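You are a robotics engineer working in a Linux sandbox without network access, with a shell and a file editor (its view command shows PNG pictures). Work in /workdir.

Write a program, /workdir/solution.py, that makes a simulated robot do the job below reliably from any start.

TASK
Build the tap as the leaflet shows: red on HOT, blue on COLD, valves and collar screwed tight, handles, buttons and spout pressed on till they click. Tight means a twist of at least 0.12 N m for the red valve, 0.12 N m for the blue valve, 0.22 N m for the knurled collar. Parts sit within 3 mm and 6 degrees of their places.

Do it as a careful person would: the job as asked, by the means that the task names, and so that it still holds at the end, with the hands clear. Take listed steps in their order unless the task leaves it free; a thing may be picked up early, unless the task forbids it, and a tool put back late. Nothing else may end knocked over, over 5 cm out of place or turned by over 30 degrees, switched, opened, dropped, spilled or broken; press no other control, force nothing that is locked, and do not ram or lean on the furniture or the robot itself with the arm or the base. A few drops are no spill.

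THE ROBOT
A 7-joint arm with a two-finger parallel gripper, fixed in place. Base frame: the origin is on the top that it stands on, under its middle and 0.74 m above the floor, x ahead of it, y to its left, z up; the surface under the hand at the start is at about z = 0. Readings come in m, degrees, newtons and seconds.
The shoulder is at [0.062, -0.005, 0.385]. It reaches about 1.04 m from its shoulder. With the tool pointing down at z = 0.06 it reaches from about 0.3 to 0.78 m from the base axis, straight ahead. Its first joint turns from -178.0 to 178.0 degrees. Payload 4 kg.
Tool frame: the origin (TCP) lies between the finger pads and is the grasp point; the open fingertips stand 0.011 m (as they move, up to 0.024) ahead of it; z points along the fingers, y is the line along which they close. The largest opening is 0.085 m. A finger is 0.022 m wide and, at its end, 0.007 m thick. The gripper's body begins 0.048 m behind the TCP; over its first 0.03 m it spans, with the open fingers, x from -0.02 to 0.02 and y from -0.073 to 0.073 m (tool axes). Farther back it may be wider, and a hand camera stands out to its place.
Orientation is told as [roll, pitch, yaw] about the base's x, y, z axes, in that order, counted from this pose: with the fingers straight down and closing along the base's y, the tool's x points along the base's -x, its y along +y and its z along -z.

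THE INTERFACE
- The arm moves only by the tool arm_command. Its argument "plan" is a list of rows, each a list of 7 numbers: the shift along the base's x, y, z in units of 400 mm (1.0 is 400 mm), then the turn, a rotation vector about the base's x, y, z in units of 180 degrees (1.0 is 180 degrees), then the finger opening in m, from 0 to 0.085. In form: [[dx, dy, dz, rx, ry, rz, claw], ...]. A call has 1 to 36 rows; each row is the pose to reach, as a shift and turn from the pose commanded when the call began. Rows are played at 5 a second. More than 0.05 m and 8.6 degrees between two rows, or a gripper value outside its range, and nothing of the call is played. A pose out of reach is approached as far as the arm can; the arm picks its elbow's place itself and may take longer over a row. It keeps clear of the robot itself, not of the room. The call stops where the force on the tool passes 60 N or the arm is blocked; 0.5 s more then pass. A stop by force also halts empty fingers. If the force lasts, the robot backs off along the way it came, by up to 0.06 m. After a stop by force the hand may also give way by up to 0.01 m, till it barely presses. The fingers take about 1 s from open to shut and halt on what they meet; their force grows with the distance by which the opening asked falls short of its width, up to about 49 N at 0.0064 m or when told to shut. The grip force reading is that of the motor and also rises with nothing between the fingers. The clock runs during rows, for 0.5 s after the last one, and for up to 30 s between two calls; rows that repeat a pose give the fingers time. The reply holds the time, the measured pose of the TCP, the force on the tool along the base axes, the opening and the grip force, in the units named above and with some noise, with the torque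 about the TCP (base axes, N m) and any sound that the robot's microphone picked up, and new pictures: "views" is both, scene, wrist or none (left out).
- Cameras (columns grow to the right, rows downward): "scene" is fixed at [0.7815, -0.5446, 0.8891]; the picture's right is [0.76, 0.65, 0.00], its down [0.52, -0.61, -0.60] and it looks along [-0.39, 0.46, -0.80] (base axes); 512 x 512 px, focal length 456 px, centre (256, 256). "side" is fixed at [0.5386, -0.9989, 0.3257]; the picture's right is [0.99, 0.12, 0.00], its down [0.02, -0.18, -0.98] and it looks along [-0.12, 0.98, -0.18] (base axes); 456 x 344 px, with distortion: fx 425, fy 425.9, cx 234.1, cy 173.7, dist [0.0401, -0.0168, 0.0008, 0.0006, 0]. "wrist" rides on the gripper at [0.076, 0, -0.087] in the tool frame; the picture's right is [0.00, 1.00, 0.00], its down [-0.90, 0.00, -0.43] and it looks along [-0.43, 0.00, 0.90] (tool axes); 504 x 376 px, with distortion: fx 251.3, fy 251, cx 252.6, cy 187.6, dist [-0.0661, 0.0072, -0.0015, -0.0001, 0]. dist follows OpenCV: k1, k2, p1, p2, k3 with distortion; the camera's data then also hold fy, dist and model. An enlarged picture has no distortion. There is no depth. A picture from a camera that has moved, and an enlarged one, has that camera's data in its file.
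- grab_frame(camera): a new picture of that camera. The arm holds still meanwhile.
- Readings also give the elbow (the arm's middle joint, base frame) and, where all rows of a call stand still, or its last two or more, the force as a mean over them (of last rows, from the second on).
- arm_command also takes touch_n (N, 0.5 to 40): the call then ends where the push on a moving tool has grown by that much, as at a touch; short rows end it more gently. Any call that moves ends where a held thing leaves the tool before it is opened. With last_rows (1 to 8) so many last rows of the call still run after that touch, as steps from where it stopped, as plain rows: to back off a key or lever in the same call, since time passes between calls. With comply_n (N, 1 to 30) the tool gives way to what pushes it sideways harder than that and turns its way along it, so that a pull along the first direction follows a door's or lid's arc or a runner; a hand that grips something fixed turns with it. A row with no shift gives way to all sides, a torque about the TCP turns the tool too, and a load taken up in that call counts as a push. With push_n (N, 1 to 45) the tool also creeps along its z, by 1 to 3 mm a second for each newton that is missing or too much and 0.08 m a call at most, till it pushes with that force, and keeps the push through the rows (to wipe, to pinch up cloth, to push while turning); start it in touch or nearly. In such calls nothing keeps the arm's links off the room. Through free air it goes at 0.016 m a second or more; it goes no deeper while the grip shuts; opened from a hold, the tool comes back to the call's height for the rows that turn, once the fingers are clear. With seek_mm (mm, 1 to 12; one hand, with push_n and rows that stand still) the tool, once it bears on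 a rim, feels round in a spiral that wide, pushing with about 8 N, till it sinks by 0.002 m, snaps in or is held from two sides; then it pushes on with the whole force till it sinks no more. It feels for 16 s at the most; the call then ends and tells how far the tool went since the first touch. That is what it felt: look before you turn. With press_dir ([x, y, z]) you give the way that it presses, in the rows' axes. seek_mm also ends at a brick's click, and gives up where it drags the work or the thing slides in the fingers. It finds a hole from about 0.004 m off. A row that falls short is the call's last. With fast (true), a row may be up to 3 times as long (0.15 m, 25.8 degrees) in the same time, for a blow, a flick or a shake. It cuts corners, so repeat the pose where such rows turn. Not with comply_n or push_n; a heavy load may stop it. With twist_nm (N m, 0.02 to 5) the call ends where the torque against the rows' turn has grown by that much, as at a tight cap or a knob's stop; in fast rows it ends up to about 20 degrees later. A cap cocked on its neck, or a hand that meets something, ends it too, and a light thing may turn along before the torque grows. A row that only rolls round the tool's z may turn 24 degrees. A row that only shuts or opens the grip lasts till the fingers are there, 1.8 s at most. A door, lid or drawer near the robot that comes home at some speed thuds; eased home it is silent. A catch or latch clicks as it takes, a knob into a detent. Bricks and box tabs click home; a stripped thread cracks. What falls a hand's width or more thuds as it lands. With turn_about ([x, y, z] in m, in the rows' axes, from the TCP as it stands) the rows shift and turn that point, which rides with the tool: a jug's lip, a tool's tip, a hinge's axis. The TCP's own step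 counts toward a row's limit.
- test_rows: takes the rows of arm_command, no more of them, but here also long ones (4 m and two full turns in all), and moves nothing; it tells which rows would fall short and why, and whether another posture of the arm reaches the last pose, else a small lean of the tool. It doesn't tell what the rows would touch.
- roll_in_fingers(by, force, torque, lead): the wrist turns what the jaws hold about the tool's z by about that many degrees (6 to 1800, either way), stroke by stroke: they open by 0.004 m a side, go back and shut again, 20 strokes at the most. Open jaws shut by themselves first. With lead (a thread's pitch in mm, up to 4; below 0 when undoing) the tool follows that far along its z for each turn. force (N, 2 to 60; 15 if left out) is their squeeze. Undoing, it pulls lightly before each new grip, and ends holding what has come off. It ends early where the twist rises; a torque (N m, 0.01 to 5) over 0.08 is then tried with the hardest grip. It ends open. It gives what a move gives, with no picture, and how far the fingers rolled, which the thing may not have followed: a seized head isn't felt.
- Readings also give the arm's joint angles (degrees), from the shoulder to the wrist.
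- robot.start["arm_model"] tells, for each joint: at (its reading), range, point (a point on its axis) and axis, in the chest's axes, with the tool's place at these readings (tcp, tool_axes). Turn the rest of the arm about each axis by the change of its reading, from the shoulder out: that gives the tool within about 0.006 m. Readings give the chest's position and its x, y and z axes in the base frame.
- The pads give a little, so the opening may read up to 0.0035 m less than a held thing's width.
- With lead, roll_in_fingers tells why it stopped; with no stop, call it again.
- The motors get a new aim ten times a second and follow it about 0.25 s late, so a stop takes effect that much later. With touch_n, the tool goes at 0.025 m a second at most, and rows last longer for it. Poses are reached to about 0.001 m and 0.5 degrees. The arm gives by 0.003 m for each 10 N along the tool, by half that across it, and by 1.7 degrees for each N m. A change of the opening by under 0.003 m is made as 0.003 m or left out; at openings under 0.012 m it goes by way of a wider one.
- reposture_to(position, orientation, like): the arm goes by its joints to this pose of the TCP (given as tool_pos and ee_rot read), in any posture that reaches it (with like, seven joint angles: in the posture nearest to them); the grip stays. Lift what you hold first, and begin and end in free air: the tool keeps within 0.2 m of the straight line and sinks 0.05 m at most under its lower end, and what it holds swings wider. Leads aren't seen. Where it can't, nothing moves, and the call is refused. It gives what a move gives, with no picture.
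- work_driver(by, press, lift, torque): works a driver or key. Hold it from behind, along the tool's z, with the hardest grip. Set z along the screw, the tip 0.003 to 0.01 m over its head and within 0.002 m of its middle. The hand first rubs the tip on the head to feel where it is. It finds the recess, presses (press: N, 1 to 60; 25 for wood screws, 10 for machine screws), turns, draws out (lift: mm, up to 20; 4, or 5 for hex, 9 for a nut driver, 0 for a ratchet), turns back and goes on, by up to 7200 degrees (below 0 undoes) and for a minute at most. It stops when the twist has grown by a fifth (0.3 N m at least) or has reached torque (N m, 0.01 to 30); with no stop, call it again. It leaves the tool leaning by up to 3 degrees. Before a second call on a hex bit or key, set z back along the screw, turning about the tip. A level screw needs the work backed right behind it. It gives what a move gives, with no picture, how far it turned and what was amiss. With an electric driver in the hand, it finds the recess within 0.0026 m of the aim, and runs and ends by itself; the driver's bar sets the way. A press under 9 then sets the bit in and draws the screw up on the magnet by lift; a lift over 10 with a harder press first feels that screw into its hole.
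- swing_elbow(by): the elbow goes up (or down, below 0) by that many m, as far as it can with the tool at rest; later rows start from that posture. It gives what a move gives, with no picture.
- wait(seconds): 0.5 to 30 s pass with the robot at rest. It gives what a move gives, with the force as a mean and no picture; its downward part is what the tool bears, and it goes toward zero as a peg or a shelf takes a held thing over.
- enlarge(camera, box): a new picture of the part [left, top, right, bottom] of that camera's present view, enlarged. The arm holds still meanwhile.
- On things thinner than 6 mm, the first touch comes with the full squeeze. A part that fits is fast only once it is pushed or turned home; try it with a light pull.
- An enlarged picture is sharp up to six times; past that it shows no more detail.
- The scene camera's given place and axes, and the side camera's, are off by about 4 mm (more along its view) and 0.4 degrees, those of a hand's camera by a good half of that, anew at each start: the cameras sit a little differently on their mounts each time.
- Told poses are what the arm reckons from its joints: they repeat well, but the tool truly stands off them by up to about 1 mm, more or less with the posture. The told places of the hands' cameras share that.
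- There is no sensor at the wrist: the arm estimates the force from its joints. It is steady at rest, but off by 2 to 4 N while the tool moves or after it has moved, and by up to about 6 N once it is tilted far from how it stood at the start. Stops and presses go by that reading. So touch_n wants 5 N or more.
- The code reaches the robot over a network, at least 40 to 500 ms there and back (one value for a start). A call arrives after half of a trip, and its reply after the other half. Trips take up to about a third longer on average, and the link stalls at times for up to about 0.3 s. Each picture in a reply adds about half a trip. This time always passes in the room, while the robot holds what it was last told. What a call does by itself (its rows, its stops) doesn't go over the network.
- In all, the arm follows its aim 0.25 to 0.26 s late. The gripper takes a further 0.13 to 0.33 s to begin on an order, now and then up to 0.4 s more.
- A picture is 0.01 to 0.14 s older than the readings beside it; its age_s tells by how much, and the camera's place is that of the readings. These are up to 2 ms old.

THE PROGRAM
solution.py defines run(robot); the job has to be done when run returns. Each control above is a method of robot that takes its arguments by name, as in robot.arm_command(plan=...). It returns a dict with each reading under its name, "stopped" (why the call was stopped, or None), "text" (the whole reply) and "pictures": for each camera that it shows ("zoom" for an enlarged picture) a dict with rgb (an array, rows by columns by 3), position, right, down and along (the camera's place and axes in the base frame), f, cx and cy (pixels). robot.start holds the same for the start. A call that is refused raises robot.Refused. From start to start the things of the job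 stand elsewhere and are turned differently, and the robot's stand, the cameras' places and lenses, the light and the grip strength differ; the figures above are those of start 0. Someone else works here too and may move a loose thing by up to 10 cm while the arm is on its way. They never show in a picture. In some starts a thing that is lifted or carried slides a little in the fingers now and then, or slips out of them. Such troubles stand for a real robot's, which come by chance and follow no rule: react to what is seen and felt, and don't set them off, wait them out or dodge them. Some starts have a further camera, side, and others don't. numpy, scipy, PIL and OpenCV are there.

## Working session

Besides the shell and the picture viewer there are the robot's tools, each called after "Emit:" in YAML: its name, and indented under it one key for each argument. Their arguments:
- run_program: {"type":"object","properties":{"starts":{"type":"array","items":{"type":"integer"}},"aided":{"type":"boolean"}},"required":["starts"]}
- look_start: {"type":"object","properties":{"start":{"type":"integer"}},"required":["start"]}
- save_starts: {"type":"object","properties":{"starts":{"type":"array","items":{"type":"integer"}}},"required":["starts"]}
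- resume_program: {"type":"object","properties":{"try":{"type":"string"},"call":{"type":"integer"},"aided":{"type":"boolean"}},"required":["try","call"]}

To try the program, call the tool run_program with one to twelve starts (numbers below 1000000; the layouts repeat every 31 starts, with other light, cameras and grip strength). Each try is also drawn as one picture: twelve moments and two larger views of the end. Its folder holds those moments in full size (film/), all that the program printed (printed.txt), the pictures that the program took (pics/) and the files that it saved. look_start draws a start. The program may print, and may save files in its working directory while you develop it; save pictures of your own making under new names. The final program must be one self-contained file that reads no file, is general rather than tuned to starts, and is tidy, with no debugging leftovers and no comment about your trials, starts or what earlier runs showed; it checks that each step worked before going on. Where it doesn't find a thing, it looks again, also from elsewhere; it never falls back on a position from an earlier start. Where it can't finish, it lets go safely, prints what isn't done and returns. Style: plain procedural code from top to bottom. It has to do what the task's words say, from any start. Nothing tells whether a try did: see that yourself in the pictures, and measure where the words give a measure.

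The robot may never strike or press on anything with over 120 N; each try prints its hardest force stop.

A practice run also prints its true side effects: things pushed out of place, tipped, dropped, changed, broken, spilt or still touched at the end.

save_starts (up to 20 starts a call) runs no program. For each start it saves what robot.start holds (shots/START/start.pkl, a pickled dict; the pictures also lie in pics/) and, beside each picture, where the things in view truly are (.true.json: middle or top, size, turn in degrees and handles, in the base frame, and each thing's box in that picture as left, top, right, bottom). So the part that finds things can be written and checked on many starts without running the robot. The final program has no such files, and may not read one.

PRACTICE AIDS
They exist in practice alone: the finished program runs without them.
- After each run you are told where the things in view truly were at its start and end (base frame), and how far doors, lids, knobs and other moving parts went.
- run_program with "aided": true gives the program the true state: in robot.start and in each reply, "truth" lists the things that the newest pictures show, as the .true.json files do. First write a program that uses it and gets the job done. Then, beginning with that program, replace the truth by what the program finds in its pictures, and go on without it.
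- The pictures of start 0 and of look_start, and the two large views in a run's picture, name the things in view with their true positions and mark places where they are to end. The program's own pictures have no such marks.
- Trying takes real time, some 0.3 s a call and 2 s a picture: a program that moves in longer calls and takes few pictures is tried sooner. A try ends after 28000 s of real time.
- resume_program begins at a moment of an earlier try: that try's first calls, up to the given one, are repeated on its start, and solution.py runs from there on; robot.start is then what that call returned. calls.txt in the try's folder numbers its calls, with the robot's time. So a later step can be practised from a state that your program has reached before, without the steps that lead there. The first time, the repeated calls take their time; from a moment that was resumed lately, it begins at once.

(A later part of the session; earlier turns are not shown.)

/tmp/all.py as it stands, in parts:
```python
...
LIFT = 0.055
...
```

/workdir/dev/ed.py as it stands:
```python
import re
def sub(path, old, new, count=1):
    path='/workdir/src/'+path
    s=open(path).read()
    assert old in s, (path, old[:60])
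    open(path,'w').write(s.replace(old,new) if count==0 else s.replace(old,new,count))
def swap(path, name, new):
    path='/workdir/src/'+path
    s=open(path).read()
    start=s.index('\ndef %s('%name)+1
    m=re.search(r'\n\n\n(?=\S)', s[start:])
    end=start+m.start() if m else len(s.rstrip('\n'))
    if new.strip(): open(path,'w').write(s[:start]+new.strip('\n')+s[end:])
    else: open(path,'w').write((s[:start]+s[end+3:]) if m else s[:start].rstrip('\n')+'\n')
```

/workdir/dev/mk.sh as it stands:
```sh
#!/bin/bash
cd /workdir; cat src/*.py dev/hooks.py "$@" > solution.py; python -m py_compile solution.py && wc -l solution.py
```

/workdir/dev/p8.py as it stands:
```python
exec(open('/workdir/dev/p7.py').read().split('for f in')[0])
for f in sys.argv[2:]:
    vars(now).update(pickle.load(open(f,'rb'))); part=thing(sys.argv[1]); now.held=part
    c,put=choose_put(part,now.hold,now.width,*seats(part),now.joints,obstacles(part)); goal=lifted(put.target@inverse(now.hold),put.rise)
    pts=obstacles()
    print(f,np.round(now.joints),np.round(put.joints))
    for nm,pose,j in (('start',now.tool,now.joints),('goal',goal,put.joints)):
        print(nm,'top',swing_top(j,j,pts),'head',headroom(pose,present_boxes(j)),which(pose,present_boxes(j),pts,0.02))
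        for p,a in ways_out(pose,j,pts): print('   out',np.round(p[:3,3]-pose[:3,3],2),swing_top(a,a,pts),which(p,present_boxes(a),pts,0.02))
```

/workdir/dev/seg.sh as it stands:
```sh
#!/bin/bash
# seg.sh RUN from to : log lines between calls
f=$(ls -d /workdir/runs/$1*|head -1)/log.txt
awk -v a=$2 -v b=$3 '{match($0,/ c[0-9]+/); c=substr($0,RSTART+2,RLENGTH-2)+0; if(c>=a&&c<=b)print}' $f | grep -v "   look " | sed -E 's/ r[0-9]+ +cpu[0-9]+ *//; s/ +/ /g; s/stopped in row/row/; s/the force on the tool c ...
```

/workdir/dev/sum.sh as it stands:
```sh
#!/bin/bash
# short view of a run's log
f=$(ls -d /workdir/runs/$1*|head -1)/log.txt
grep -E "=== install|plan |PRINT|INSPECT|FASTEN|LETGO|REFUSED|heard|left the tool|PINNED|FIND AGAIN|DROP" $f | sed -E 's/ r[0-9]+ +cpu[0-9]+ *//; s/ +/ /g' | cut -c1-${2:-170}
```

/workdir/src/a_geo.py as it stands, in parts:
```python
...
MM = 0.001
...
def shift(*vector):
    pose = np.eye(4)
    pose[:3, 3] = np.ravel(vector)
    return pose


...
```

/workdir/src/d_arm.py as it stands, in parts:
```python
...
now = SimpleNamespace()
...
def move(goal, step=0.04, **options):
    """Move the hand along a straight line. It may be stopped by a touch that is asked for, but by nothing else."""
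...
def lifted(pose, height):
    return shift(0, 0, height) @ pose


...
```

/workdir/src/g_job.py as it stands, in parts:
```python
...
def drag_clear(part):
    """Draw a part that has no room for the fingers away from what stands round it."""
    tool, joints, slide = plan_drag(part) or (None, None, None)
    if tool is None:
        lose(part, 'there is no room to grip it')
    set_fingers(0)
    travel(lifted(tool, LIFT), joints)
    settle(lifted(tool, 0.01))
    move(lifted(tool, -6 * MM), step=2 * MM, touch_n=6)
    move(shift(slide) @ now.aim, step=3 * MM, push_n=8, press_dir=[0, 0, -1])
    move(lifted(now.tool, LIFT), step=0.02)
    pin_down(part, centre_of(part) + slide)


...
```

```bash
cd /workdir && dev/seg.sh 028 42 100 200 | grep -v "fit #" | head -60
```

```text
[ 0 c42 ] plan red valve on HOT NO GRIP
[ 74 c43 ] . arm_c 1 (0.3 52.5 145.9 | yaw 92.3 tilt 29.9) w0.0 F [-0.2 -1.2 -1.4] J [51 51 -1 88 22 66 28] 
[ 74 c43 ] route 2
[ 77 c44 ] . repos 0 (28.6 73.8 103.0 | yaw 45.1 tilt 0.1) w0.0 F [ 0. -0.2 0.2] J [ 37 45 -1 103 1 31 7] 
[ 78 c45 ] . arm_c 1 (29.0 72.3 103.0 | yaw 45.1 tilt 0.1) w0.0 F [-0.8 -0.1 -0.5] J [ 37 45 -1 104 1 31 7] 
[ 80 c46 ] . arm_c 2 (28.6 73.2 58.0 | yaw 45.1 tilt 0.0) w0.0 F [ 0. -0.1 1.6] J [ 37 51 0 104 1 26 7] 
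[ 82 c47 ] . arm_c 8 (28.9 72.7 47.5 | yaw 45.1 tilt 0.1) w0.0 F [-0.2 1.3 1.4] J [ 37 52 -1 103 1 24 7] {'touch_n': 6} >> row 8: TOUCH
[ 87 c48 ] . arm_c 17 (3.9 116.2 29.8 | yaw 45.1 tilt 0.2) w0.0 F [-0.5 -0.1 1.3] J [ 44 55 0 101 0 24 2] {'push_n': 8, 'press_dir': [0, 0, -1]} 
[ 88 c49 ] . arm_c 3 (3.3 115.8 84.9 | yaw 45.1 tilt 0.1) w0.0 F [ 0.1 -1.5 -0.5] J [ 44 48 0 102 0 30 2] 
[ 88 c49 ] PIN red valve on HOT [ 1. 114. 12.]
[ 90 c50 ] . arm_c 1 (3.5 116.1 85.3 | yaw 45.1 tilt 0.1) w85.0 F [ 0.1 -1.4 -0.3] J [ 44 48 0 102 0 30 2] 
[ 92 c51 ] . arm_c 3 (29.6 141.3 166.2 | yaw 43.7 tilt 0.2) w85.0 F [0.3 0.5 2.3] J [44 42 0 92 0 46 0] 
[ 92 c51 ] TRUE red valve [20.4 88.6 11.6] yaw -56 tilt 90
[ 92 c52 ] route 2
[ 99 c53 ] . repos 0 (-26.2 142.4 166.5 | yaw 133.8 tilt 0.3) w85.0 F [ 1.3 -0.8 0.8] J [ 49 39 1 100 -1 41 86] 
[ 100 c54 ] . arm_c 1 (-24.9 142.2 166.4 | yaw 133.7 tilt 0.2) w85.0 F [ 0.5 -1.3 0.3] J [ 49 39 1 100 -1 41 86] 
[ 100 c55 ] like wrist red valve on HOT 0.78 (40.9 103.2 12.1 | yaw -55.8 tilt 90.0)
[ 100 c55 ] like wrist red valve on HOT 0.80 (40.9 103.3 12.2 | yaw -55.6 tilt 90.3)
[ 100 c55 ] like wrist red valve on HOT 0.79 (40.9 103.2 12.1 | yaw -55.8 tilt 89.8)
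[ 100 c55 ] like wrist red valve on HOT 0.21 (30.3 106.0 26.4 | yaw -63.4 tilt 135.8)
[ 100 c55 ] like wrist red valve on HOT 0.15 (15.2 71.3 -14.0 | yaw -164.6 tilt 41.1)
[ 100 c55 ] PINNED red valve on HOT (array([17.8, 87.5, 12.1]), '(40.9 103.3 12.2 | yaw -55.6 tilt 90.3)') TRUE red valve [20.4 88.6 11.6] yaw -56 tilt 90
[ 100 c55 ] plan red valve on HOT tool (13.7 84.6 25.3 | yaw 34.4 tilt 0.1) camup -0.00 width 0.0277 open 0.0337 J [ 40. 48. 0. 104. -0. 28. -6.] detour
[ 114 c56 ] . arm_c 1 (-25.0 142.1 166.4 | yaw 133.7 tilt 0.2) w33.6 F [ 0.5 -1.2 0.2] J [ 49 39 1 100 -1 41 86] 
[ 114 c56 ] route 2
[ 120 c57 ] . repos 0 (13.1 85.3 80.5 | yaw 34.6 tilt 0.2) w33.6 F [-0.9 0.1 -0.3] J [ 40 48 0 104 0 28 -5] 
[ 121 c58 ] . arm_c 1 (14.0 84.2 80.4 | yaw 34.6 tilt 0.2) w33.6 F [-0.7 -0.2 0. ] J [ 40 48 0 104 0 28 -5] 
[ 121 c59 ] match red valve on HOT 0.72 (40.9 103.3 12.2 | yaw -55.6 tilt 90.3)
[ 121 c59 ] like wrist red valve on HOT 0.82 (40.9 103.3 12.5 | yaw -55.8 tilt 90.2)
[ 123 c60 ] . arm_c 1 (13.4 85.1 55.3 | yaw 34.1 tilt 0.2) w33.6 F [0.4 0.5 0.6] J [ 40 51 0 104 0 25 -5] 
[ 125 c61 ] . arm_c 6 (13.8 85.1 25.9 | yaw 34.1 tilt 0.2) w33.6 F [ 0.5 -0.4 0.5] J [ 40 55 0 104 0 22 -5] {'touch_n': 12} 
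[ 126 c62 ] . arm_c 1 (13.7 84.8 25.7 | yaw 34.1 tilt 0.2) w27.6 F [ 0.4 -0.8 0.1] J [ 40 55 0 104 0 22 -5] 
[ 128 c63 ] . arm_c 3 (13.1 84.5 80.7 | yaw 34.1 tilt 0.2) w27.6 F [-0.4 -0.8 -2. ] J [ 40 48 0 104 0 28 -5] 
[ 129 c64 ] . arm_c 3 (70.7 147.2 79.3 | yaw 34.1 tilt 0.2) w27.6 F [-1. 0.8 -1. ] J [41 54 0 86 -1 40 -6] 
[ 129 c64 ] hold before [32.9 -0. 13.2] [-1. 0.002 0.003]
[ 129 c64 ] TRUE red valve [ 77.3 151.7 65.6] yaw -55 tilt 89
[ 129 c65 ] hold [33.3 -0. 13. ] [-1. -0.009 -0.003]
[ 131 c66 ] . arm_c 2 (70.6 147.4 39.5 | yaw 34.9 tilt 0.8) w27.6 F [-0.4 -1.2 -0.6] J [41 58 0 87 0 34 -6] 
[ 134 c67 ] . arm_c 10 (70.4 146.7 25.4 | yaw 34.9 tilt 0.7) w27.6 F [0. 0.4 0.9] J [41 60 0 86 0 33 -6] {'touch_n': 6} >> row 10: TOUCH
[ 134 c67 ] LETGO red valve on HOT (97.8 165.8 12.8 | yaw -55.6 tilt 90.5)
[ 136 c68 ] . arm_c 1 (70.4 146.7 25.4 | yaw 34.9 tilt 0.7) w44.1 F [0.4 0.8 0.6] J [41 60 0 86 0 33 -6] 
[ 138 c69 ] . arm_c 3 (71.0 146.9 81.0 | yaw 34.9 tilt 0.8) w44.1 F [-0.5 0.5 -0.4] J [41 54 0 87 0 39 -6] 
[ 138 c69 ] PIN red valve on HOT [ 75. 150. 13.]
[ 140 c70 ] . arm_c 1 (70.6 146.9 80.2 | yaw 34.9 tilt 0.7) w85.0 F [-1.2 0. -1.3] J [41 54 0 87 0 39 -6] 
[ 141 c71 ] . arm_c 3 (102.9 174.2 166.6 | yaw 41.1 tilt 0.2) w85.0 F [ 0.2 0.3 -1.8] J [40 51 -2 74 2 56 -1] 
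[ 141 c71 ] TRUE red valve [ 77.3 150.7 11.6] yaw -56 tilt 90
[ 141 c72 ] route 2
[ 149 c73 ] . repos 0 (99.0 122.1 167.0 | yaw -48.8 tilt 0.1) w85.0 F [0.7 0.3 0.6] J [ 38 46 1 83 -1 51 -85] 
[ 150 c74 ] . arm_c 1 (100.1 121.7 166.7 | yaw -48.7 tilt 0.0) w85.0 F [-0.7 0.5 0.6] J [ 38 46 1 83 -1 51 -85] 
[ 150 c75 ] like wrist red valve on HOT 0.81 (97.6 166.1 12.6 | yaw -55.6 tilt 90.3)
[ 150 c75 ] like wrist red valve on HOT 0.80 (97.5 166.1 12.5 | yaw -55.6 tilt 90.1)
[ 150 c75 ] like wrist red valve on HOT 0.80 (97.6 166.1 12.6 | yaw -55.6 tilt 90.3)
[ 150 c75 ] like wrist red valve on HOT 0.27 (97.1 164.1 15.1 | yaw -80.3 tilt 121.4)
[ 150 c75 ] like wrist red valve on HOT 0.21 (87.4 170.7 -17.4 | yaw 49.2 tilt 19.1)
[ 150 c75 ] PINNED red valve on HOT (array([ 74.5, 150.3, 12.4]), '(97.6 166.1 12.6 | yaw -55.6 tilt 90.3)') TRUE red valve [ 77.3 150.7 11.6] yaw -56 tilt 90
[ 150 c75 ] plan red valve on HOT tool (63.9 142.9 28.0 | yaw 34.3 tilt 30.0) camup 0.50 width 0.0277 open 0.0437 J [ 44. 49. 0. 119. -14. -19. 5.] 
[ 158 c76 ] . arm_c 1 (100.0 121.8 166.7 | yaw -48.7 tilt 0.1) w44.1 F [-0.6 0.5 0.6] J [ 38 46 1 83 -1 51 -85] 
[ 158 c76 ] route 2
[ 162 c77 ] . repos 0 (78.5 158.9 99.9 | yaw -7.5 tilt 15.5) w44.1 F [-0.1 -0.7 1.4] J [ 40 48 0 101 -8 16 -39] 
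[ 165 c78 ] . repos 0 (62.8 143.2 83.2 | yaw 34.1 tilt 30.1) w44.1 F [-0.4 -0.5 -0.1] J [ 44 49 0 120 -13 -19 4] 
```

```bash
cd /workdir && cat > /tmp/e.py <<'EOF'
exec(open('/workdir/dev/ed.py').read())
sub('g_job.py','''    move(shift(slide) @ now.aim, step=3 * MM, push_n=8, press_dir=[0, 0, -1])
    move(lifted(now.tool, LIFT), step=0.02)''','''    move(lifted(now.aim, -2.5 * MM))
    move(shift(slide) @ now.aim, step=4 * MM, touch_n=20)
    move(lifted(now.aim, LIFT), step=0.02)''')
EOF
python /tmp/e.py; cat > dev/mcall.sh <<'EOF'
# mcall.sh RUN seed n
set -f
cd /workdir
for k in "valve [90,90,0]" "shroud [0,90,180]" "handle [0,180,27]" "button [0,90,180]" "liner [0,82,180]" "collar [0,90,180]" "spout [90,-90]"; do
 a=($k)
 nice python dev/mc.py $1 ${a[0]} "${a[1]}" $3 $2 > /tmp/mc_$1_${a[0]}_table.txt 2>&1
 [ ${a[0]} != spout ] && nice python dev/mc.py $1 ${a[0]} "${a[1]}" 3 $2 board > /tmp/mc_$1_${a[0]}_board.txt 2>&1
done
EOF
cat > dev/mcsum.sh <<'EOF'
for f in /tmp/mc_*; do echo $f $(grep -c '^--' $f) drags $(grep -c DRAG $f) fails $(grep -c FAIL $f); grep -E "^--|FAIL" $f | grep -B1 FAIL | grep -v '^--$' | paste - - ; done
EOF
python dev/p8.py liner /tmp/fail_liner_180_*.pkl 2>&1 | tail -12; cat /tmp/mc_liner_board.txt | tail -12; rm /tmp/mc_*; dev/mk.sh; nohup bash dev/mcall.sh 027_start4 5 8 > /dev/null 2>&1 &
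```

```text
    tool = target @ inverse(hold)
                    ~~~~~~~^^^^^^
  File "/tmp/all.py", line 40, in inverse
    return np.linalg.inv(pose)
           ~~~~~~~~~~~~~^^^^^^
    _assert_stacked_square(a)
    ~~~~~~~~~~~~~~~~~~~~~~^^^
    raise LinAlgError('%d-dimensional array given. Array must be '
            'at least two-dimensional' % a.ndim)
numpy.linalg.LinAlgError: 0-dimensional array given. Array must be at least two-dimensional
-- liner 180 [89. 44.]
liner                plan  7.2s route 4.3s DETOUR (158.0 -187.9 14.4 | yaw 10.3 tilt 77.0) pick 45/-0.7 w32 put 58/0.8 cost 4.1 top 241 end 78 len 359
liner                plan  0.6s route 2.9s  pick 30/0.5 w32 put 52/-0.8 cost 3.2 top 185 end 145 len 309
-- liner 180 [117. -43.]
liner                plan  8.0s route 7.0s DETOUR (142.0 -187.9 13.9 | yaw 58.5 tilt 77.0) pick 45/-0.7 w32 put 58/0.8 cost 4.2 top 137 end 78 len 781
liner                plan  0.9s route 4.7s  pick 45/0.7 w32 put 37/-0.6 cost 2.2 top 189 end 149 len 274
-- liner 180 [24. 35.]
liner                plan  6.3s route 4.2s DETOUR (158.3 -187.8 14.4 | yaw -107.0 tilt 77.0) pick 45/-0.7 w32 put 58/0.8 cost 4.3 top 186 end 78 len 325
liner                plan  0.7s route 3.1s  pick 30/0.5 w32 put 52/-0.8 cost 3.2 top 185 end 145 len 309
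-- liner 180 [63. 41.]
FAIL there is no clear way for the arm
     [('carry_part', 17), ('travel', 866)]
1828 solution.py
```

Emit:
run_program:
  starts: [4,6,7,8]
  aided: true

```text
start 4: the program ran to its end; ended at 881 s after 352 calls; force stops 0; side effects: none; picture: runs/029_start4/film.png
truly, at the start (base frame, m): valve shroud middle [0.816, 0.265, 0.01], turned 31.0 degrees; valve shroud middle [0.653, 0.102, 0.01], turned -90.0 degrees; white spout liner middle [0.652, 0.184, 0.016], turned 130.0 degrees; red valve middle [0.427, 0.281, 0.012], turned -57.0 degrees; red cross handle middle [0.419, -0.047, 0.011], turned 30.0 degrees; red index button middle [0.335, 0.053, 0.008], turned 81.0 degrees; blue valve middle [0.296, 0.317, 0.012], turned 145.0 degrees; blue cross handle middle [0.672, -0.022, 0.011], turned 94.0 degrees; blue index button middle [0.73, 0.159, 0.008], turned -39.0 degrees; knurled collar middle [0.727, 0.382, 0.012], turned 113.0 degrees; swan neck spout middle [0.15, 0.207, 0.081], turned 0.0 degrees; leaflet middle [0.336, 0.513, 0.133], turned 15.0 degrees
truly, at the end (base frame, m): valve shroud middle [0.31, 0.21, 0.08], turned -54.0 degrees; valve shroud middle [0.49, 0.209, 0.08], turned -47.0 degrees; white spout liner middle [0.4, 0.21, 0.077], turned 104.0 degrees; red valve middle [0.31, 0.21, 0.078], turned -179.0 degrees; red cross handle middle [0.31, 0.21, 0.104], turned 90.0 degrees; red index button middle [0.31, 0.21, 0.118], turned 1.0 degrees; blue valve middle [0.49, 0.21, 0.078], turned 165.0 degrees; blue cross handle middle [0.49, 0.21, 0.104], turned 90.0 degrees; blue index button middle [0.49, 0.21, 0.118], turned 1.0 degrees; knurled collar middle [0.4, 0.21, 0.087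], turned 60.0 degrees; swan neck spout middle [0.15, 0.207, 0.081], turned 0.0 degrees; leaflet middle [0.336, 0.513, 0.133], turned 15.0 degrees
collar: it sits differently in the fingers
collar: there is no room to put it down
collar: there is no room to put it down
collar: there is no room to put it down
collar: there is no room to put it down
collar: there is no room to put it down
collar: there is no room to put it down
collar: there is no room to put it down
collar: there is no room to put it down
collar: there is no room to put it down
collar: there is no room to put it down
collar: there is no room to put it down
collar: there is no room to put it down
collar: there is no room to put it down
collar: there is no room to put it down
collar: there is no room to put it down
collar: there is no room to put it down
collar: there is no room to put it down
collar: there is no room to put it down
collar: there is no room to put it down
collar: there is no room to put it down
collar: there is no room to put it down
collar: there is no room to put it down
collar: there is no room to put it down
Not done: collar, spout
real 690

start 6: the program ran to its end; ended at 1190 s after 470 calls; force stops 0; side effects: none; picture: runs/029_start6/film.png
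truly, at the start (base frame, m): valve shroud middle [0.373, -0.09, 0.01], turned -167.0 degrees; valve shroud middle [0.58, -0.112, 0.01], turned 49.0 degrees; white spout liner middle [0.662, -0.07, 0.016], turned -16.0 degrees; red valve middle [0.492, -0.329, 0.012], turned -121.0 degrees; red cross handle middle [0.666, -0.165, 0.011], turned 133.0 degrees; red index button middle [0.587, -0.348, 0.008], turned -145.0 degrees; blue valve middle [0.835, -0.114, 0.012], turned 130.0 degrees; blue cross handle middle [0.56, 0.048, 0.011], turned 69.0 degrees; blue index button middle [0.299, 0.159, 0.008], turned 12.0 degrees; knurled collar middle [0.364, -0.183, 0.012], turned -51.0 degrees; swan neck spout middle [0.738, -0.394, 0.081], turned 135.0 degrees; leaflet middle [0.34, -0.448, 0.133], turned 147.0 degrees
truly, at the end (base frame, m): valve shroud middle [0.622, -0.284, 0.08], turned 140.0 degrees; valve shroud middle [0.495, -0.156, 0.08], turned 40.0 degrees; white spout liner middle [0.559, -0.219, 0.075], turned -43.0 degrees; red valve middle [0.622, -0.283, 0.078], turned 16.0 degrees; red cross handle middle [0.622, -0.283, 0.104], turned 135.0 degrees; red index button middle [0.622, -0.283, 0.118], turned -45.0 degrees; blue valve middle [0.495, -0.156, 0.078], turned 75.0 degrees; blue cross handle middle [0.495, -0.156, 0.104], turned 45.0 degrees; blue index button middle [0.495, -0.156, 0.118], turned 137.0 degrees; knurled collar middle [0.559, -0.219, 0.083], turned -24.0 degrees; swan neck spout middle [0.594, -0.184, 0.131], turned 135.0 degrees; leaflet middle [0.34, -0.448, 0.133], turned 147.0 degrees
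blue valve on COLD: it is not where it was
blue valve on COLD: stopped in row 3: the held thing left the tool; the commanded pose is now the measured one
blue valve on COLD: it slipped out of the fingers
liner: stopped in row 2: the held thing left the tool; the commanded pose is now the measured one
spout: it is not where it was
The tap is built.
real 914

start 7: the program ran to its end; ended at 936 s after 421 calls; force stops 0; side effects: none; picture: runs/029_start7/film.png
truly, at the start (base frame, m): valve shroud middle [0.69, -0.048, 0.01], turned -91.0 degrees; valve shroud middle [0.633, 0.245, 0.01], turned -11.0 degrees; white spout liner middle [0.583, 0.29, 0.016], turned 73.0 degrees; red valve middle [0.637, -0.105, 0.012], turned -145.0 degrees; red cross handle middle [0.655, 0.131, 0.011], turned 140.0 degrees; red index button middle [0.532, 0.25, 0.008], turned 44.0 degrees; blue valve middle [0.38, -0.238, 0.012], turned -12.0 degrees; blue cross handle middle [0.722, 0.39, 0.011], turned 2.0 degrees; blue index button middle [0.636, -0.024, 0.008], turned 161.0 degrees; knurled collar middle [0.594, 0.068, 0.012], turned 69.0 degrees; swan neck spout middle [0.313, -0.101, 0.081], turned 45.0 degrees; leaflet middle [0.328, 0.34, 0.133], turned 32.0 degrees
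truly, at the end (base frame, m): valve shroud middle [0.552, 0.141, 0.08], turned -90.0 degrees; valve shroud middle [0.425, 0.014, 0.08], turned 17.0 degrees; white spout liner middle [0.488, 0.078, 0.075], turned 21.0 degrees; red valve middle [0.424, 0.014, 0.078], turned -180.0 degrees; red cross handle middle [0.424, 0.014, 0.104], turned 135.0 degrees; red index button middle [0.424, 0.014, 0.118], turned 43.0 degrees; blue valve middle [0.551, 0.142, 0.078], turned -82.0 degrees; blue cross handle middle [0.551, 0.142, 0.104], turned -45.0 degrees; blue index button middle [0.551, 0.142, 0.118], turned 46.0 degrees; knurled collar middle [0.488, 0.078, 0.083], turned 84.0 degrees; swan neck spout middle [0.523, 0.043, 0.131], turned 45.0 degrees; leaflet middle [0.328, 0.34, 0.133], turned 32.0 degrees
blue valve on COLD: the held thing left the tool; the commanded pose is now the measured one
blue valve on COLD: it slipped out of the fingers
liner: it is not home
liner: stopped in row 2: the held thing left the tool; the commanded pose is now the measured one
The tap is built.
real 777

start 8: the program ran to its end; ended at 1047 s after 421 calls; force stops 0; side effects: none; picture: runs/029_start8/film.png
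truly, at the start (base frame, m): valve shroud middle [0.607, 0.04, 0.01], turned 16.0 degrees; valve shroud middle [0.554, -0.051, 0.01], turned 54.0 degrees; white spout liner middle [0.699, 0.276, 0.016], turned 98.0 degrees; red valve middle [0.718, 0.147, 0.012], turned -108.0 degrees; red cross handle middle [0.368, -0.048, 0.011], turned -144.0 degrees; red index button middle [0.487, 0.23, 0.008], turned 78.0 degrees; blue valve middle [0.482, 0.338, 0.012], turned -117.0 degrees; blue cross handle middle [0.384, 0.191, 0.011], turned 83.0 degrees; blue index button middle [0.497, 0.148, 0.008], turned 46.0 degrees; knurled collar middle [0.531, 0.199, 0.012], turned -133.0 degrees; swan neck spout middle [0.747, 0.313, 0.081], turned -135.0 degrees
truly, at the end (base frame, m): valve shroud middle [0.51, 0.07, 0.08], turned 19.0 degrees; valve shroud middle [0.637, 0.198, 0.08], turned 86.0 degrees; white spout liner middle [0.573, 0.134, 0.075], turned 78.0 degrees; red valve middle [0.636, 0.198, 0.078], turned -178.0 degrees; red cross handle middle [0.636, 0.198, 0.104], turned -135.0 degrees; red index button middle [0.637, 0.198, 0.12], turned 42.0 degrees; blue valve middle [0.509, 0.071, 0.078], turned -163.0 degrees; blue cross handle middle [0.509, 0.071, 0.104], turned 45.0 degrees; blue index button middle [0.509, 0.071, 0.118], turned -136.0 degrees; knurled collar middle [0.573, 0.134, 0.083], turned -135.0 degrees; swan neck spout middle [0.537, 0.169, 0.131], turned -135.0 degrees; leaflet middle [0.832, -0.041, 0.133], turned -136.0 degrees
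liner: stopped in row 2: the held thing left the tool; the commanded pose is now the measured one
The tap is built.
real 834
```

```bash
cd /workdir && dev/sum.sh 029_start8 150 | sed -n '/install red button/,/install collar/p'; echo; dev/sum.sh 029_start7 150 | sed -n '/install liner/,/install collar/p'; echo;  dev/sum.sh 029_start6 150 | sed -n '/install liner/,$p'; echo; dev/sum.sh 029_start4 150 | sed -n '/install collar/,$p' | head
```

```text
[ 651 c261] === install red button on HOT
[ 651 c261] plan red button on HOT tool (-7.7 -128.1 29.7 | yaw 128.5 tilt 0.1) camup 0.00 width 0.019 open 0.035 J [ 28. 49. 0. 99. -0. 32. -34.] 
[ 674 c276] LETGO red button on HOT (-90.4 0.2 112.2 | yaw -179.9 tilt 0.2)
[ 680 c281] INSPECT red button on HOT (-90.0 0.2 111.4 | yaw 178.0 tilt 0.3)
[ 687 c284] . arm_c 12 (-90.9 0.2 151.7 | yaw 95.9 tilt 0.2) w0.0 F [-6.1 0.4 14.7] J [ 20 54 2 68 -2 57 -56] {'push_n': 15, 'press_dir': [0, 0, -1]} 
[ 689 c285] FASTEN red button on HOT True (-90.0 0.2 112.3 | yaw 178.0 tilt 0.3)
[ 691 c288] INSPECT red button on HOT (-90.4 0.5 111.8 | yaw 177.1 tilt 0.3)
[ 691 c288] === install blue button on COLD
[ 691 c288] plan blue button on COLD tool (43.5 -70.3 31.9 | yaw -90.4 tilt 15.0) camup -0.26 width 0.019 open 0.035 J [ 29. 46. 0. 111. 39. 23. 70.] 
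[ 730 c304] LETGO blue button on COLD (89.0 -1.2 111.9 | yaw 0.3 tilt 0.2)
[ 735 c309] INSPECT blue button on COLD (89.9 -0.3 111.0 | yaw 0.2 tilt 0.4)
[ 743 c312] . arm_c 12 (89.4 0.5 150.5 | yaw 87.0 tilt 0.2) w0.0 F [-3.2 0.3 13.8] J [ 14 39 7 104 -7 37 -50] {'push_n': 15, 'press_dir': [0, 0, -1]} 
[ 744 c313] FASTEN blue button on COLD True (89.9 -0.3 111.2 | yaw 0.2 tilt 0.4)
[ 747 c316] INSPECT blue button on COLD (90.0 0.2 110.1 | yaw 0.4 tilt 0.3)
[ 747 c316] === install liner
[ 747 c316] plan liner tool (-185.1 -21.6 43.2 | yaw 111.5 tilt 60.0) camup 0.87 width 0.032 open 0.042 J [ 46. 70. 0. 80. -90. -55. 36.] 
[ 780 c334] LETGO liner (-0.4 0.0 79.1 | yaw 120.0 tilt 0.1)
[ 795 c342] INSPECT liner (0.1 -0.1 79.4 | yaw 120.5 tilt 0.3)
[ 813 c349] . arm_c 2 (0.1 0.0 150.7 | yaw 90.2 tilt 0.1) w21.2 F [-0.5 -1.2 -1.7] J [ 15 46 1 88 -1 46 -58] >> stopped in row 2: the held thing left 
[ 813 c349] PRINT liner: stopped in row 2: the held thing left the tool; the commanded pose is now the measured one
[ 815 c352] INSPECT liner (-0.2 0.9 59.7 | yaw 120.6 tilt 0.6)
[ 823 c356] FASTEN liner True (-0.2 0.9 60.5 | yaw 120.6 tilt 0.6)
[ 826 c359] INSPECT liner (-0.1 0.8 59.1 | yaw 121.4 tilt 1.0)
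[ 826 c359] === install collar

[ 680 c312] === install liner
[ 680 c312] plan liner tool (216.3 82.6 45.2 | yaw 125.9 tilt 0.2) camup -0.00 width 0.032 open 0.048 J [ 29. 58. 0. 72. -0. 50. 142.] 
[ 701 c328] LETGO liner (0.3 -0.5 78.7 | yaw -90.1 tilt 0.1)
[ 707 c334] INSPECT liner (0.3 0.1 79.3 | yaw -89.5 tilt 0.5)
[ 725 c342] FASTEN liner False (0.3 0.1 68.2 | yaw -89.5 tilt 0.5)
[ 725 c342] PRINT liner: it is not home
[ 727 c345] INSPECT liner (0.1 0.1 68.5 | yaw -90.4 tilt 4.0)
[ 740 c351] . arm_c 2 (0.2 0.1 157.5 | yaw 74.7 tilt 0.0) w20.0 F [ 0.3 -0.9 -0.2] J [ 7 37 -5 107 5 36 105] >> stopped in row 2: the held thing left 
[ 740 c351] PRINT liner: stopped in row 2: the held thing left the tool; the commanded pose is now the measured one
[ 742 c354] INSPECT liner (0.6 0.0 60.1 | yaw -91.0 tilt 1.4)
[ 749 c358] FASTEN liner True (0.6 0.0 60.3 | yaw -91.0 tilt 1.4)
[ 751 c361] INSPECT liner (0.3 0.0 59.8 | yaw -91.2 tilt 0.9)
[ 751 c361] === install collar

[ 849 c353] === install liner
[ 849 c353] plan liner tool (32.9 -179.4 45.8 | yaw 101.7 tilt 0.3) camup 0.00 width 0.032 open 0.048 J [ -6. 59. 0. 70. 0. 52. -117.] 
[ 873 c368] LETGO liner (-0.5 0.4 79.0 | yaw -164.9 tilt 0.0)
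[ 880 c374] INSPECT liner (0.5 0.1 78.6 | yaw -165.9 tilt 0.9)
[ 895 c380] . arm_c 2 (0.7 0.6 154.7 | yaw 75.2 tilt 0.1) w20.7 F [-0.5 -0.9 -2.2] J [ -21 47 5 84 -5 49 -123] >> stopped in row 2: the held thing lef
[ 895 c380] PRINT liner: stopped in row 2: the held thing left the tool; the commanded pose is now the measured one
[ 897 c383] INSPECT liner (-0.4 0.3 59.6 | yaw -165.4 tilt 1.3)
[ 905 c387] FASTEN liner True (-0.4 0.3 60.5 | yaw -165.4 tilt 1.3)
[ 908 c390] INSPECT liner (-0.4 -0.1 59.1 | yaw -166.4 tilt 1.1)
[ 908 c390] === install collar
[ 908 c390] plan collar tool (163.7 108.6 34.2 | yaw 80.9 tilt 15.0) camup 0.26 width 0.0428 open 0.0588 J [ -19. 44. 0. 118. 27. 29. -150.] 
[ 937 c406] LETGO collar (-0.1 0.4 76.1 | yaw -90.0 tilt 0.2)
[ 941 c410] INSPECT collar (-0.5 0.2 75.8 | yaw -89.2 tilt 0.3)
[1072 c416] FASTEN collar True (-0.5 0.2 71.8 | yaw -89.2 tilt 0.3)
[1074 c418] INSPECT collar (-1.1 0.5 71.9 | yaw -90.1 tilt 0.2)
[1074 c418] === install spout
[1074 c418] plan spout tool (-256.8 49.8 97.9 | yaw 79.8 tilt 30.0) camup -0.50 width 0.021 open 0.037000000000000005 J [-45. 81. 0. 14. -30. 78. -96.
[1083 c423] plan spout tool (-251.2 38.6 97.6 | yaw 73.6 tilt 30.1) camup -0.50 width 0.021 open 0.037000000000000005 J [-44. 73. 0. 33. -31. 65. -97.
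[1088 c427] PRINT spout: it is not where it was
[1092 c429] FIND AGAIN spout
[1119 c438] PINNED spout (array([-251.4, -4.5, 80.3]), '(-249.9 48.6 5.5 | yaw 0.8 tilt 2.4)') TRUE swan neck spout [-251.1 -2.5 81.4] yaw 1 tilt 3
[1119 c438] plan spout tool (-250.7 53.1 98.3 | yaw -104.9 tilt 30.0) camup 0.50 width 0.021 open 0.037000000000000005 J [-45. 80. 0. 17. 150. -78. -9
[1166 c456] . arm_c 12 (2.4 7.3 145.1 | yaw -103.8 tilt 34.7) w20.7 F [-2.9 2.4 23.8] J [-49 47 -10 104 123 -31 -56] {'push_n': 25, 'press_dir': [0, 0
[1166 c456] LETGO spout (0.8 -2.0 53.2 | yaw 0.1 tilt 0.9)
[1185 c467] INSPECT spout (0.9 -1.7 50.8 | yaw -0.2 tilt 1.1)
[1185 c467] FASTEN spout True (0.9 -1.7 50.8 | yaw -0.2 tilt 1.1)
[1187 c469] INSPECT spout (0.7 -1.8 52.1 | yaw -0.1 tilt 1.2)
[1190 c470] PRINT The tap is built.
[1190 c470] PRINT real 914

[ 830 c331] === install collar
[ 830 c331] plan collar tool (323.8 172.3 34.2 | yaw 5.9 tilt 15.1) camup 0.26 width 0.0428 open 0.0588 J [ 32. 72. 0. 41. 7. 53. -30.] 
[ 860 c348] PRINT collar: it sits differently in the fingers
[ 860 c348] PRINT collar: there is no room to put it down
[ 860 c348] PRINT collar: there is no room to put it down
[ 860 c348] PRINT collar: there is no room to put it down
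[ 860 c348] PRINT collar: there is no room to put it down
[ 860 c348] PRINT collar: there is no room to put it down
[ 860 c348] PRINT collar: there is no room to put it down
[ 860 c348] PRINT collar: there is no room to put it down
```

```bash
cd /workdir && dev/seg.sh 029_start8 270 288 240 | grep -v "fit #"; grep -E "c284|c312" runs/029_start8/log.txt | grep arm_c | cut -c150-; echo; dev/seg.sh 029_start7 334 352 220 | grep -v -E "fit #|like"; echo; dev/seg.sh 029_start4 336 348 200
```

```text
[ 666 c270] . arm_c 2 (-8.5 -128.4 164.2 | yaw 128.5 tilt 0.2) w18.7 F [-2.4 0.1 -2.6] J [ 29 40 1 97 -1 42 -34] 
[ 666 c270] route 2
[ 668 c271] . repos 0 (-90.1 -2.0 173.9 | yaw 95.8 tilt 0.3) w18.7 F [ 0.9 0.2 -0.4] J [ 20 52 2 68 -1 60 -57] 
[ 670 c272] . arm_c 1 (-90.1 -0.2 174.3 | yaw 95.9 tilt 0.3) w18.7 F [ 0.4 0.2 -1.5] J [ 20 53 2 67 -1 60 -57] 
[ 670 c272] TRUE red index button [-90.2 2.5 153.7] yaw 180 tilt 1
[ 670 c273] hold before [ 0.7 0. 28.9] [ 0.002 0.001 -1. ]
[ 670 c273] TRUE red index button [-89.5 1.8 153.7] yaw 180 tilt 1
[ 670 c274] letter (0, np.float32(0.92605275))
[ 670 c274] hold [ 0.4 0.6 29.3] [ 0.007 0.012 -1. ]
[ 673 c275] . arm_c 1 (-91.0 -0.6 148.5 | yaw 95.9 tilt 0.8) w18.7 F [-1.8 -1.1 -1.9] J [ 20 55 2 67 -1 58 -57] 
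[ 674 c276] . arm_c 4 (-91.2 -0.3 141.6 | yaw 95.9 tilt 0.8) w18.7 F [-1. -0.1 0.4] J [ 20 56 2 68 -1 57 -57] {'touch_n': 10} 
[ 674 c276] LETGO red button on HOT (-90.4 0.2 112.2 | yaw -179.9 tilt 0.2)
[ 676 c277] . arm_c 1 (-91.4 -0.2 141.9 | yaw 95.9 tilt 0.7) w34.6 F [-1. 0. 0.6] J [ 20 56 2 68 -1 57 -57] 
[ 677 c278] . arm_c 3 (-91.7 -0.4 187.3 | yaw 95.9 tilt 0.7) w34.6 F [-1.3 -0.3 -0.9] J [ 20 52 2 66 -1 62 -57] 
[ 679 c279] . arm_c 1 (-91.6 -0.4 186.8 | yaw 95.9 tilt 0.7) w50.4 F [-1.3 -0.1 -0.9] J [ 20 52 2 66 -1 63 -57] 
[ 680 c280] . arm_c 1 (-89.9 -0.3 177.8 | yaw 95.9 tilt 0.2) w50.4 F [-1.6 -0.2 0.7] J [ 20 52 2 67 -2 61 -57] 
[ 680 c280] TRUE red index button [-90.9 1.9 120.7] yaw 178 tilt 0
[ 680 c281] like wrist red button on HOT 0.89 (-90.2 0.7 111.4 | yaw -180.0 tilt 0.3)
[ 680 c281] like wrist red button on HOT 0.86 (-90.2 0.9 111.9 | yaw -179.8 tilt 0.2)
[ 680 c281] like wrist red button on HOT 0.86 (-90.2 0.4 110.9 | yaw -179.8 tilt 0.4)
[ 680 c281] letter (-2, np.float32(0.9639532))
[ 680 c281] INSPECT red button on HOT (-90.0 0.2 111.4 | yaw 178.0 tilt 0.3)
[ 683 c282] . arm_c 1 (-89.9 -0.3 177.6 | yaw 95.9 tilt 0.2) w0.0 F [-1.6 -0.3 0.5] J [ 20 53 2 67 -2 61 -57] 
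[ 684 c283] . arm_c 1 (-90.2 -0.4 156.9 | yaw 95.9 tilt 0.2) w0.0 F [-0.3 1.3 0.6] J [ 20 54 2 68 -2 58 -57] 
[ 687 c284] . arm_c 12 (-90.9 0.2 151.7 | yaw 95.9 tilt 0.2) w0.0 F [-6.1 0.4 14.7] J [ 20 54 2 68 -2 57 -56] {'push_n': 15, 'press_dir': [0, 0, -1]} >> heard: snap
[ 689 c285] . arm_c 2 (-89.6 -0.7 202.9 | yaw 95.9 tilt 0.1) w0.0 F [-0.6 0.4 -0.7] J [ 20 51 2 66 -2 64 -57] 
[ 689 c285] FASTEN red button on HOT True (-90.0 0.2 112.3 | yaw 178.0 tilt 0.3)
[ 690 c286] . arm_c 1 (-89.6 -0.6 202.5 | yaw 95.9 tilt 0.1) w50.0 F [-0.8 0.4 -0.7] J [ 20 51 2 66 -2 64 -57] 
[ 691 c287] . arm_c 1 (-90.2 0.9 177.7 | yaw 95.9 tilt 0.1) w50.0 F [-1.2 2.3 1.1] J [ 20 52 2 67 -2 61 -56] 
[ 691 c287] TRUE red index button [-91.6 2.6 120.7] yaw 177 tilt 0
[ 691 c288] like wrist red button on HOT 0.86 (-90.3 0.8 111.4 | yaw 177.6 tilt 0.4)
[ 691 c288] like wrist red button on HOT 0.87 (-90.3 1.1 111.8 | yaw 178.1 tilt 0.3)
[ 691 c288] like wrist red button on HOT 0.86 (-90.3 0.6 110.9 | yaw 178.1 tilt 0.4)
[ 691 c288] letter (-1, np.float32(0.9615083))
[ 691 c288] INSPECT red button on HOT (-90.4 0.5 111.8 | yaw 177.1 tilt 0.3)
[ 691 c288] === end red button on HOT True
[ 691 c288] === install blue button on COLD
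[ 691 c288] plan blue button on COLD tool (43.5 -70.3 31.9 | yaw -90.4 tilt 15.0) camup -0.26 width 0.019 open 0.035 J [ 29. 46. 0. 111. 39. 23. 70.] 
press_dir': [0, 0, -1]} >> heard: snap
ress_dir': [0, 0, -1]} >> heard: snap

[ 707 c334] INSPECT liner (0.3 0.1 79.3 | yaw -89.5 tilt 0.5)
[ 708 c335] . arm_c 1 (0.1 0.2 158.8 | yaw 74.8 tilt 0.2) w21.2 F [ 1.9 -1. 1.1] J [ 9 37 -2 108 2 36 107] 
[ 709 c336] . arm_c 1 (0.2 0.2 138.1 | yaw 74.9 tilt 0.2) w21.2 F [ 0.5 -0.3 -0.3] J [ 9 39 -2 108 3 33 107] 
[ 712 c337] . arm_c 12 (0.6 -0.0 131.7 | yaw 74.8 tilt 0.2) w21.6 F [-2.5 -1.4 15.6] J [ 9 40 -2 108 3 32 107] {'push_n': 15, 'press_dir': [0, 0, -1]} 
[ 716 c338] . arm_c 12 (2.4 -0.5 127.0 | yaw 74.8 tilt 0.2) w18.4 F [-1.4 -0.4 20.6] J [ 9 41 -2 108 3 31 107] {'push_n': 25, 'press_dir': [0, 0, -1]} 
[ 719 c339] . arm_c 12 (1.6 -0.5 124.0 | yaw 74.6 tilt 0.5) w21.6 F [-4.8 0. 34. ] J [ 9 41 -2 108 3 32 106] {'push_n': 35, 'press_dir': [0, 0, -1]} 
[ 722 c340] . arm_c 12 (1.8 -0.5 123.4 | yaw 74.4 tilt 0.7) w21.6 F [-7.7 -0.6 45.9] J [ 9 41 -2 107 4 32 106] {'push_n': 45, 'press_dir': [0, 0, -1]} 
[ 724 c341] . arm_c 4 (1.9 -0.5 123.0 | yaw 74.4 tilt 0.8) w21.6 F [-8.6 -0.9 49.9] J [ 9 42 -2 107 4 32 106] {'touch_n': 12} 
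[ 725 c342] . arm_c 2 (-0.2 0.7 159.2 | yaw 74.7 tilt 0.1) w18.4 F [ 0.5 -1. -1.2] J [ 8 37 -4 107 4 36 106] 
[ 725 c342] FASTEN liner False (0.3 0.1 68.2 | yaw -89.5 tilt 0.5)
[ 725 c342] PRINT liner: it is not home
[ 726 c343] . arm_c 1 (-0.3 0.6 159.0 | yaw 74.7 tilt 0.1) w50.4 F [ 0.4 -1.1 -1.1] J [ 8 37 -4 107 4 36 106] 
[ 727 c344] . arm_c 1 (0.1 0.1 149.2 | yaw 74.7 tilt 0.1) w50.4 F [1.4 0.5 1.3] J [ 8 38 -4 108 4 35 106] 
[ 727 c344] TRUE white spout liner [-2.3 -0.2 85.2] yaw -24 tilt 5
[ 727 c345] INSPECT liner (0.1 0.1 68.5 | yaw -90.4 tilt 4.0)
[ 729 c346] . arm_c 1 (0.1 0.0 149.4 | yaw 74.7 tilt 0.1) w21.6 F [1.4 0.5 1.3] J [ 8 38 -4 108 4 35 106] 
[ 730 c347] . arm_c 1 (-0.1 -0.7 138.3 | yaw 74.7 tilt 0.1) w21.6 F [1. 0. 0.4] J [ 8 39 -4 108 4 33 106] 
[ 733 c348] . arm_c 12 (4.4 -1.5 123.9 | yaw 75.1 tilt 0.9) w19.6 F [ 1.2 1.4 15. ] J [ 8 41 -4 108 5 30 106] {'push_n': 15, 'press_dir': [0, 0, -1]} 
[ 736 c349] . arm_c 12 (4.7 -1.7 123.4 | yaw 75.1 tilt 0.8) w19.6 F [ 0.5 1. 24.3] J [ 8 41 -4 108 5 30 106] {'push_n': 25, 'press_dir': [0, 0, -1]} 
[ 739 c350] . arm_c 12 (3.5 -1.4 114.4 | yaw 75.0 tilt 0.7) w20.3 F [-4.5 -0.6 35.1] J [ 8 42 -4 108 5 29 105] {'push_n': 35, 'press_dir': [0, 0, -1]} 
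[ 740 c351] . arm_c 2 (0.2 0.1 157.5 | yaw 74.7 tilt 0.0) w20.0 F [ 0.3 -0.9 -0.2] J [ 7 37 -5 107 5 36 105] >> row 2: the held thing left the tool; the commanded pose is now the measured one
[ 740 c351] PRINT liner: row 2: the held thing left the tool; the commanded pose is now the measured one
[ 741 c352] . arm_c 1 (0.3 0.1 157.5 | yaw 74.8 tilt 0.1) w50.0 F [ 1. -0.4 -0.4] J [ 7 37 -5 107 5 36 105] 

[ 841 c336] . arm_c 1 (323.5 172.9 89.5 | yaw 5.7 tilt 15.1) w58.8 F [-0.1 0. -0.2] J [ 32 72 -1 41 8 53 -31] 
[ 841 c336] TRUE knurled collar [329.2 173.3 11.8] yaw 113 tilt 0
[ 841 c337] fit #152 c337 edges 0.73 moved [0.3 0.4 0. ] [-0.6 -0.2 -0.3]
[ 841 c337] like wrist collar 0.73 (327.0 173.7 0.9 | yaw 5.9 tilt 0.7)
[ 843 c338] . arm_c 1 (323.9 174.0 66.6 | yaw 5.8 tilt 15.8) w58.8 F [-0.2 0.2 0.8] J [ 32 74 0 42 9 50 -32] 
[ 844 c339] . arm_c 1 (321.9 171.5 61.5 | yaw 5.9 tilt 14.8) w58.8 F [0.9 0.7 0.4] J [ 32 75 0 40 8 52 -31] 
[ 845 c340] . arm_c 1 (322.2 173.6 63.8 | yaw 5.7 tilt 15.0) w58.8 F [ 0.5 0.3 -0.8] J [ 32 74 0 41 8 51 -31] 
[ 847 c341] . arm_c 6 (323.2 172.2 34.7 | yaw 5.7 tilt 15.0) w58.8 F [-0.2 0.2 0.8] J [ 32 77 0 40 8 49 -31] {'touch_n': 12} 
[ 849 c342] . arm_c 1 (323.3 172.5 35.2 | yaw 5.8 tilt 15.0) w42.0 F [-0.4 0.5 0.6] J [ 32 77 0 40 8 49 -31] 
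[ 851 c343] . arm_c 3 (322.1 172.9 89.0 | yaw 5.8 tilt 15.0) w42.0 F [ 0.5 0.5 -1.1] J [ 32 72 0 41 8 53 -31] 
[ 851 c343] route 2
[ 856 c344] . repos 0 (174.1 118.4 151.3 | yaw -20.5 tilt 13.7) w42.0 F [ 0.1 -0.7 -1.7] J [ 40 51 2 78 15 46 -69] 
[ 859 c345] . repos 0 (-3.6 3.4 195.1 | yaw -44.8 tilt 15.2) w42.0 F [ 0.1 0.2 -1.6] J [ 45 29 2 116 24 37 -109] 
[ 860 c346] . arm_c 1 (-2.7 3.0 155.4 | yaw -44.8 tilt 15.2) w42.0 F [-0.1 0.1 -1.2] J [ 47 34 4 118 26 30 -112] 
[ 860 c346] TRUE knurled collar [ 1.4 -0.5 131.5] yaw 62 tilt 0
[ 860 c347] hold before [-5.2 0. 34.2] [ 0.266 -0.002 -0.964]
[ 860 c347] TRUE knurled collar [ 1.4 -0.5 132.5] yaw 62 tilt 0
[ 860 c348] fit #154 c348 edges 0.66 moved [-0.6 -1.7 0.1] [0.4 0.3 0.2]
[ 860 c348] hold [-4.5 1.6 34.3] [ 0.273 -0.001 -0.962]
[ 860 c348] fit #155 c347 edges 0.51 moved [0.2 0. 0. ] [0. 0. 0.]
[ 860 c348] PRINT collar: it sits differently in the fingers
[ 860 c348] PRINT collar: there is no room to put it down
[ 860 c348] PRINT collar: there is no room to put it down
[ 860 c348] PRINT collar: there is no room to put it down
[ 860 c348] PRINT collar: there is no room to put it down
[ 860 c348] PRINT collar: there is no room to put it down
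[ 860 c348] PRINT collar: there is no room to put it down
[ 860 c348] PRINT collar: there is no room to put it down
[ 860 c348] PRINT collar: there is no room to put it down
[ 860 c348] PRINT collar: there is no room to put it down
[ 860 c348] PRINT collar: there is no room to put it down
[ 860 c348] PRINT collar: there is no room to put it down
[ 860 c348] PRINT collar: there is no room to put it down
[ 860 c348] PRINT collar: there is no room to put it down
[ 860 c348] PRINT collar: there is no room to put it down
[ 860 c348] PRINT collar: there is no room to put it down
[ 860 c348] PRINT collar: there is no room to put it down
[ 860 c348] PRINT collar: there is no room to put it down
[ 860 c348] PRINT collar: there is no room to put it down
[ 860 c348] PRINT collar: there is no room to put it down
[ 860 c348] PRINT collar: there is no room to put it down
[ 860 c348] PRINT collar: there is no room to put it down
[ 860 c348] PRINT collar: there is no room to put it down
[ 860 c348] PRINT collar: there is no room to put it down
[ 860 c348] === end collar False
```

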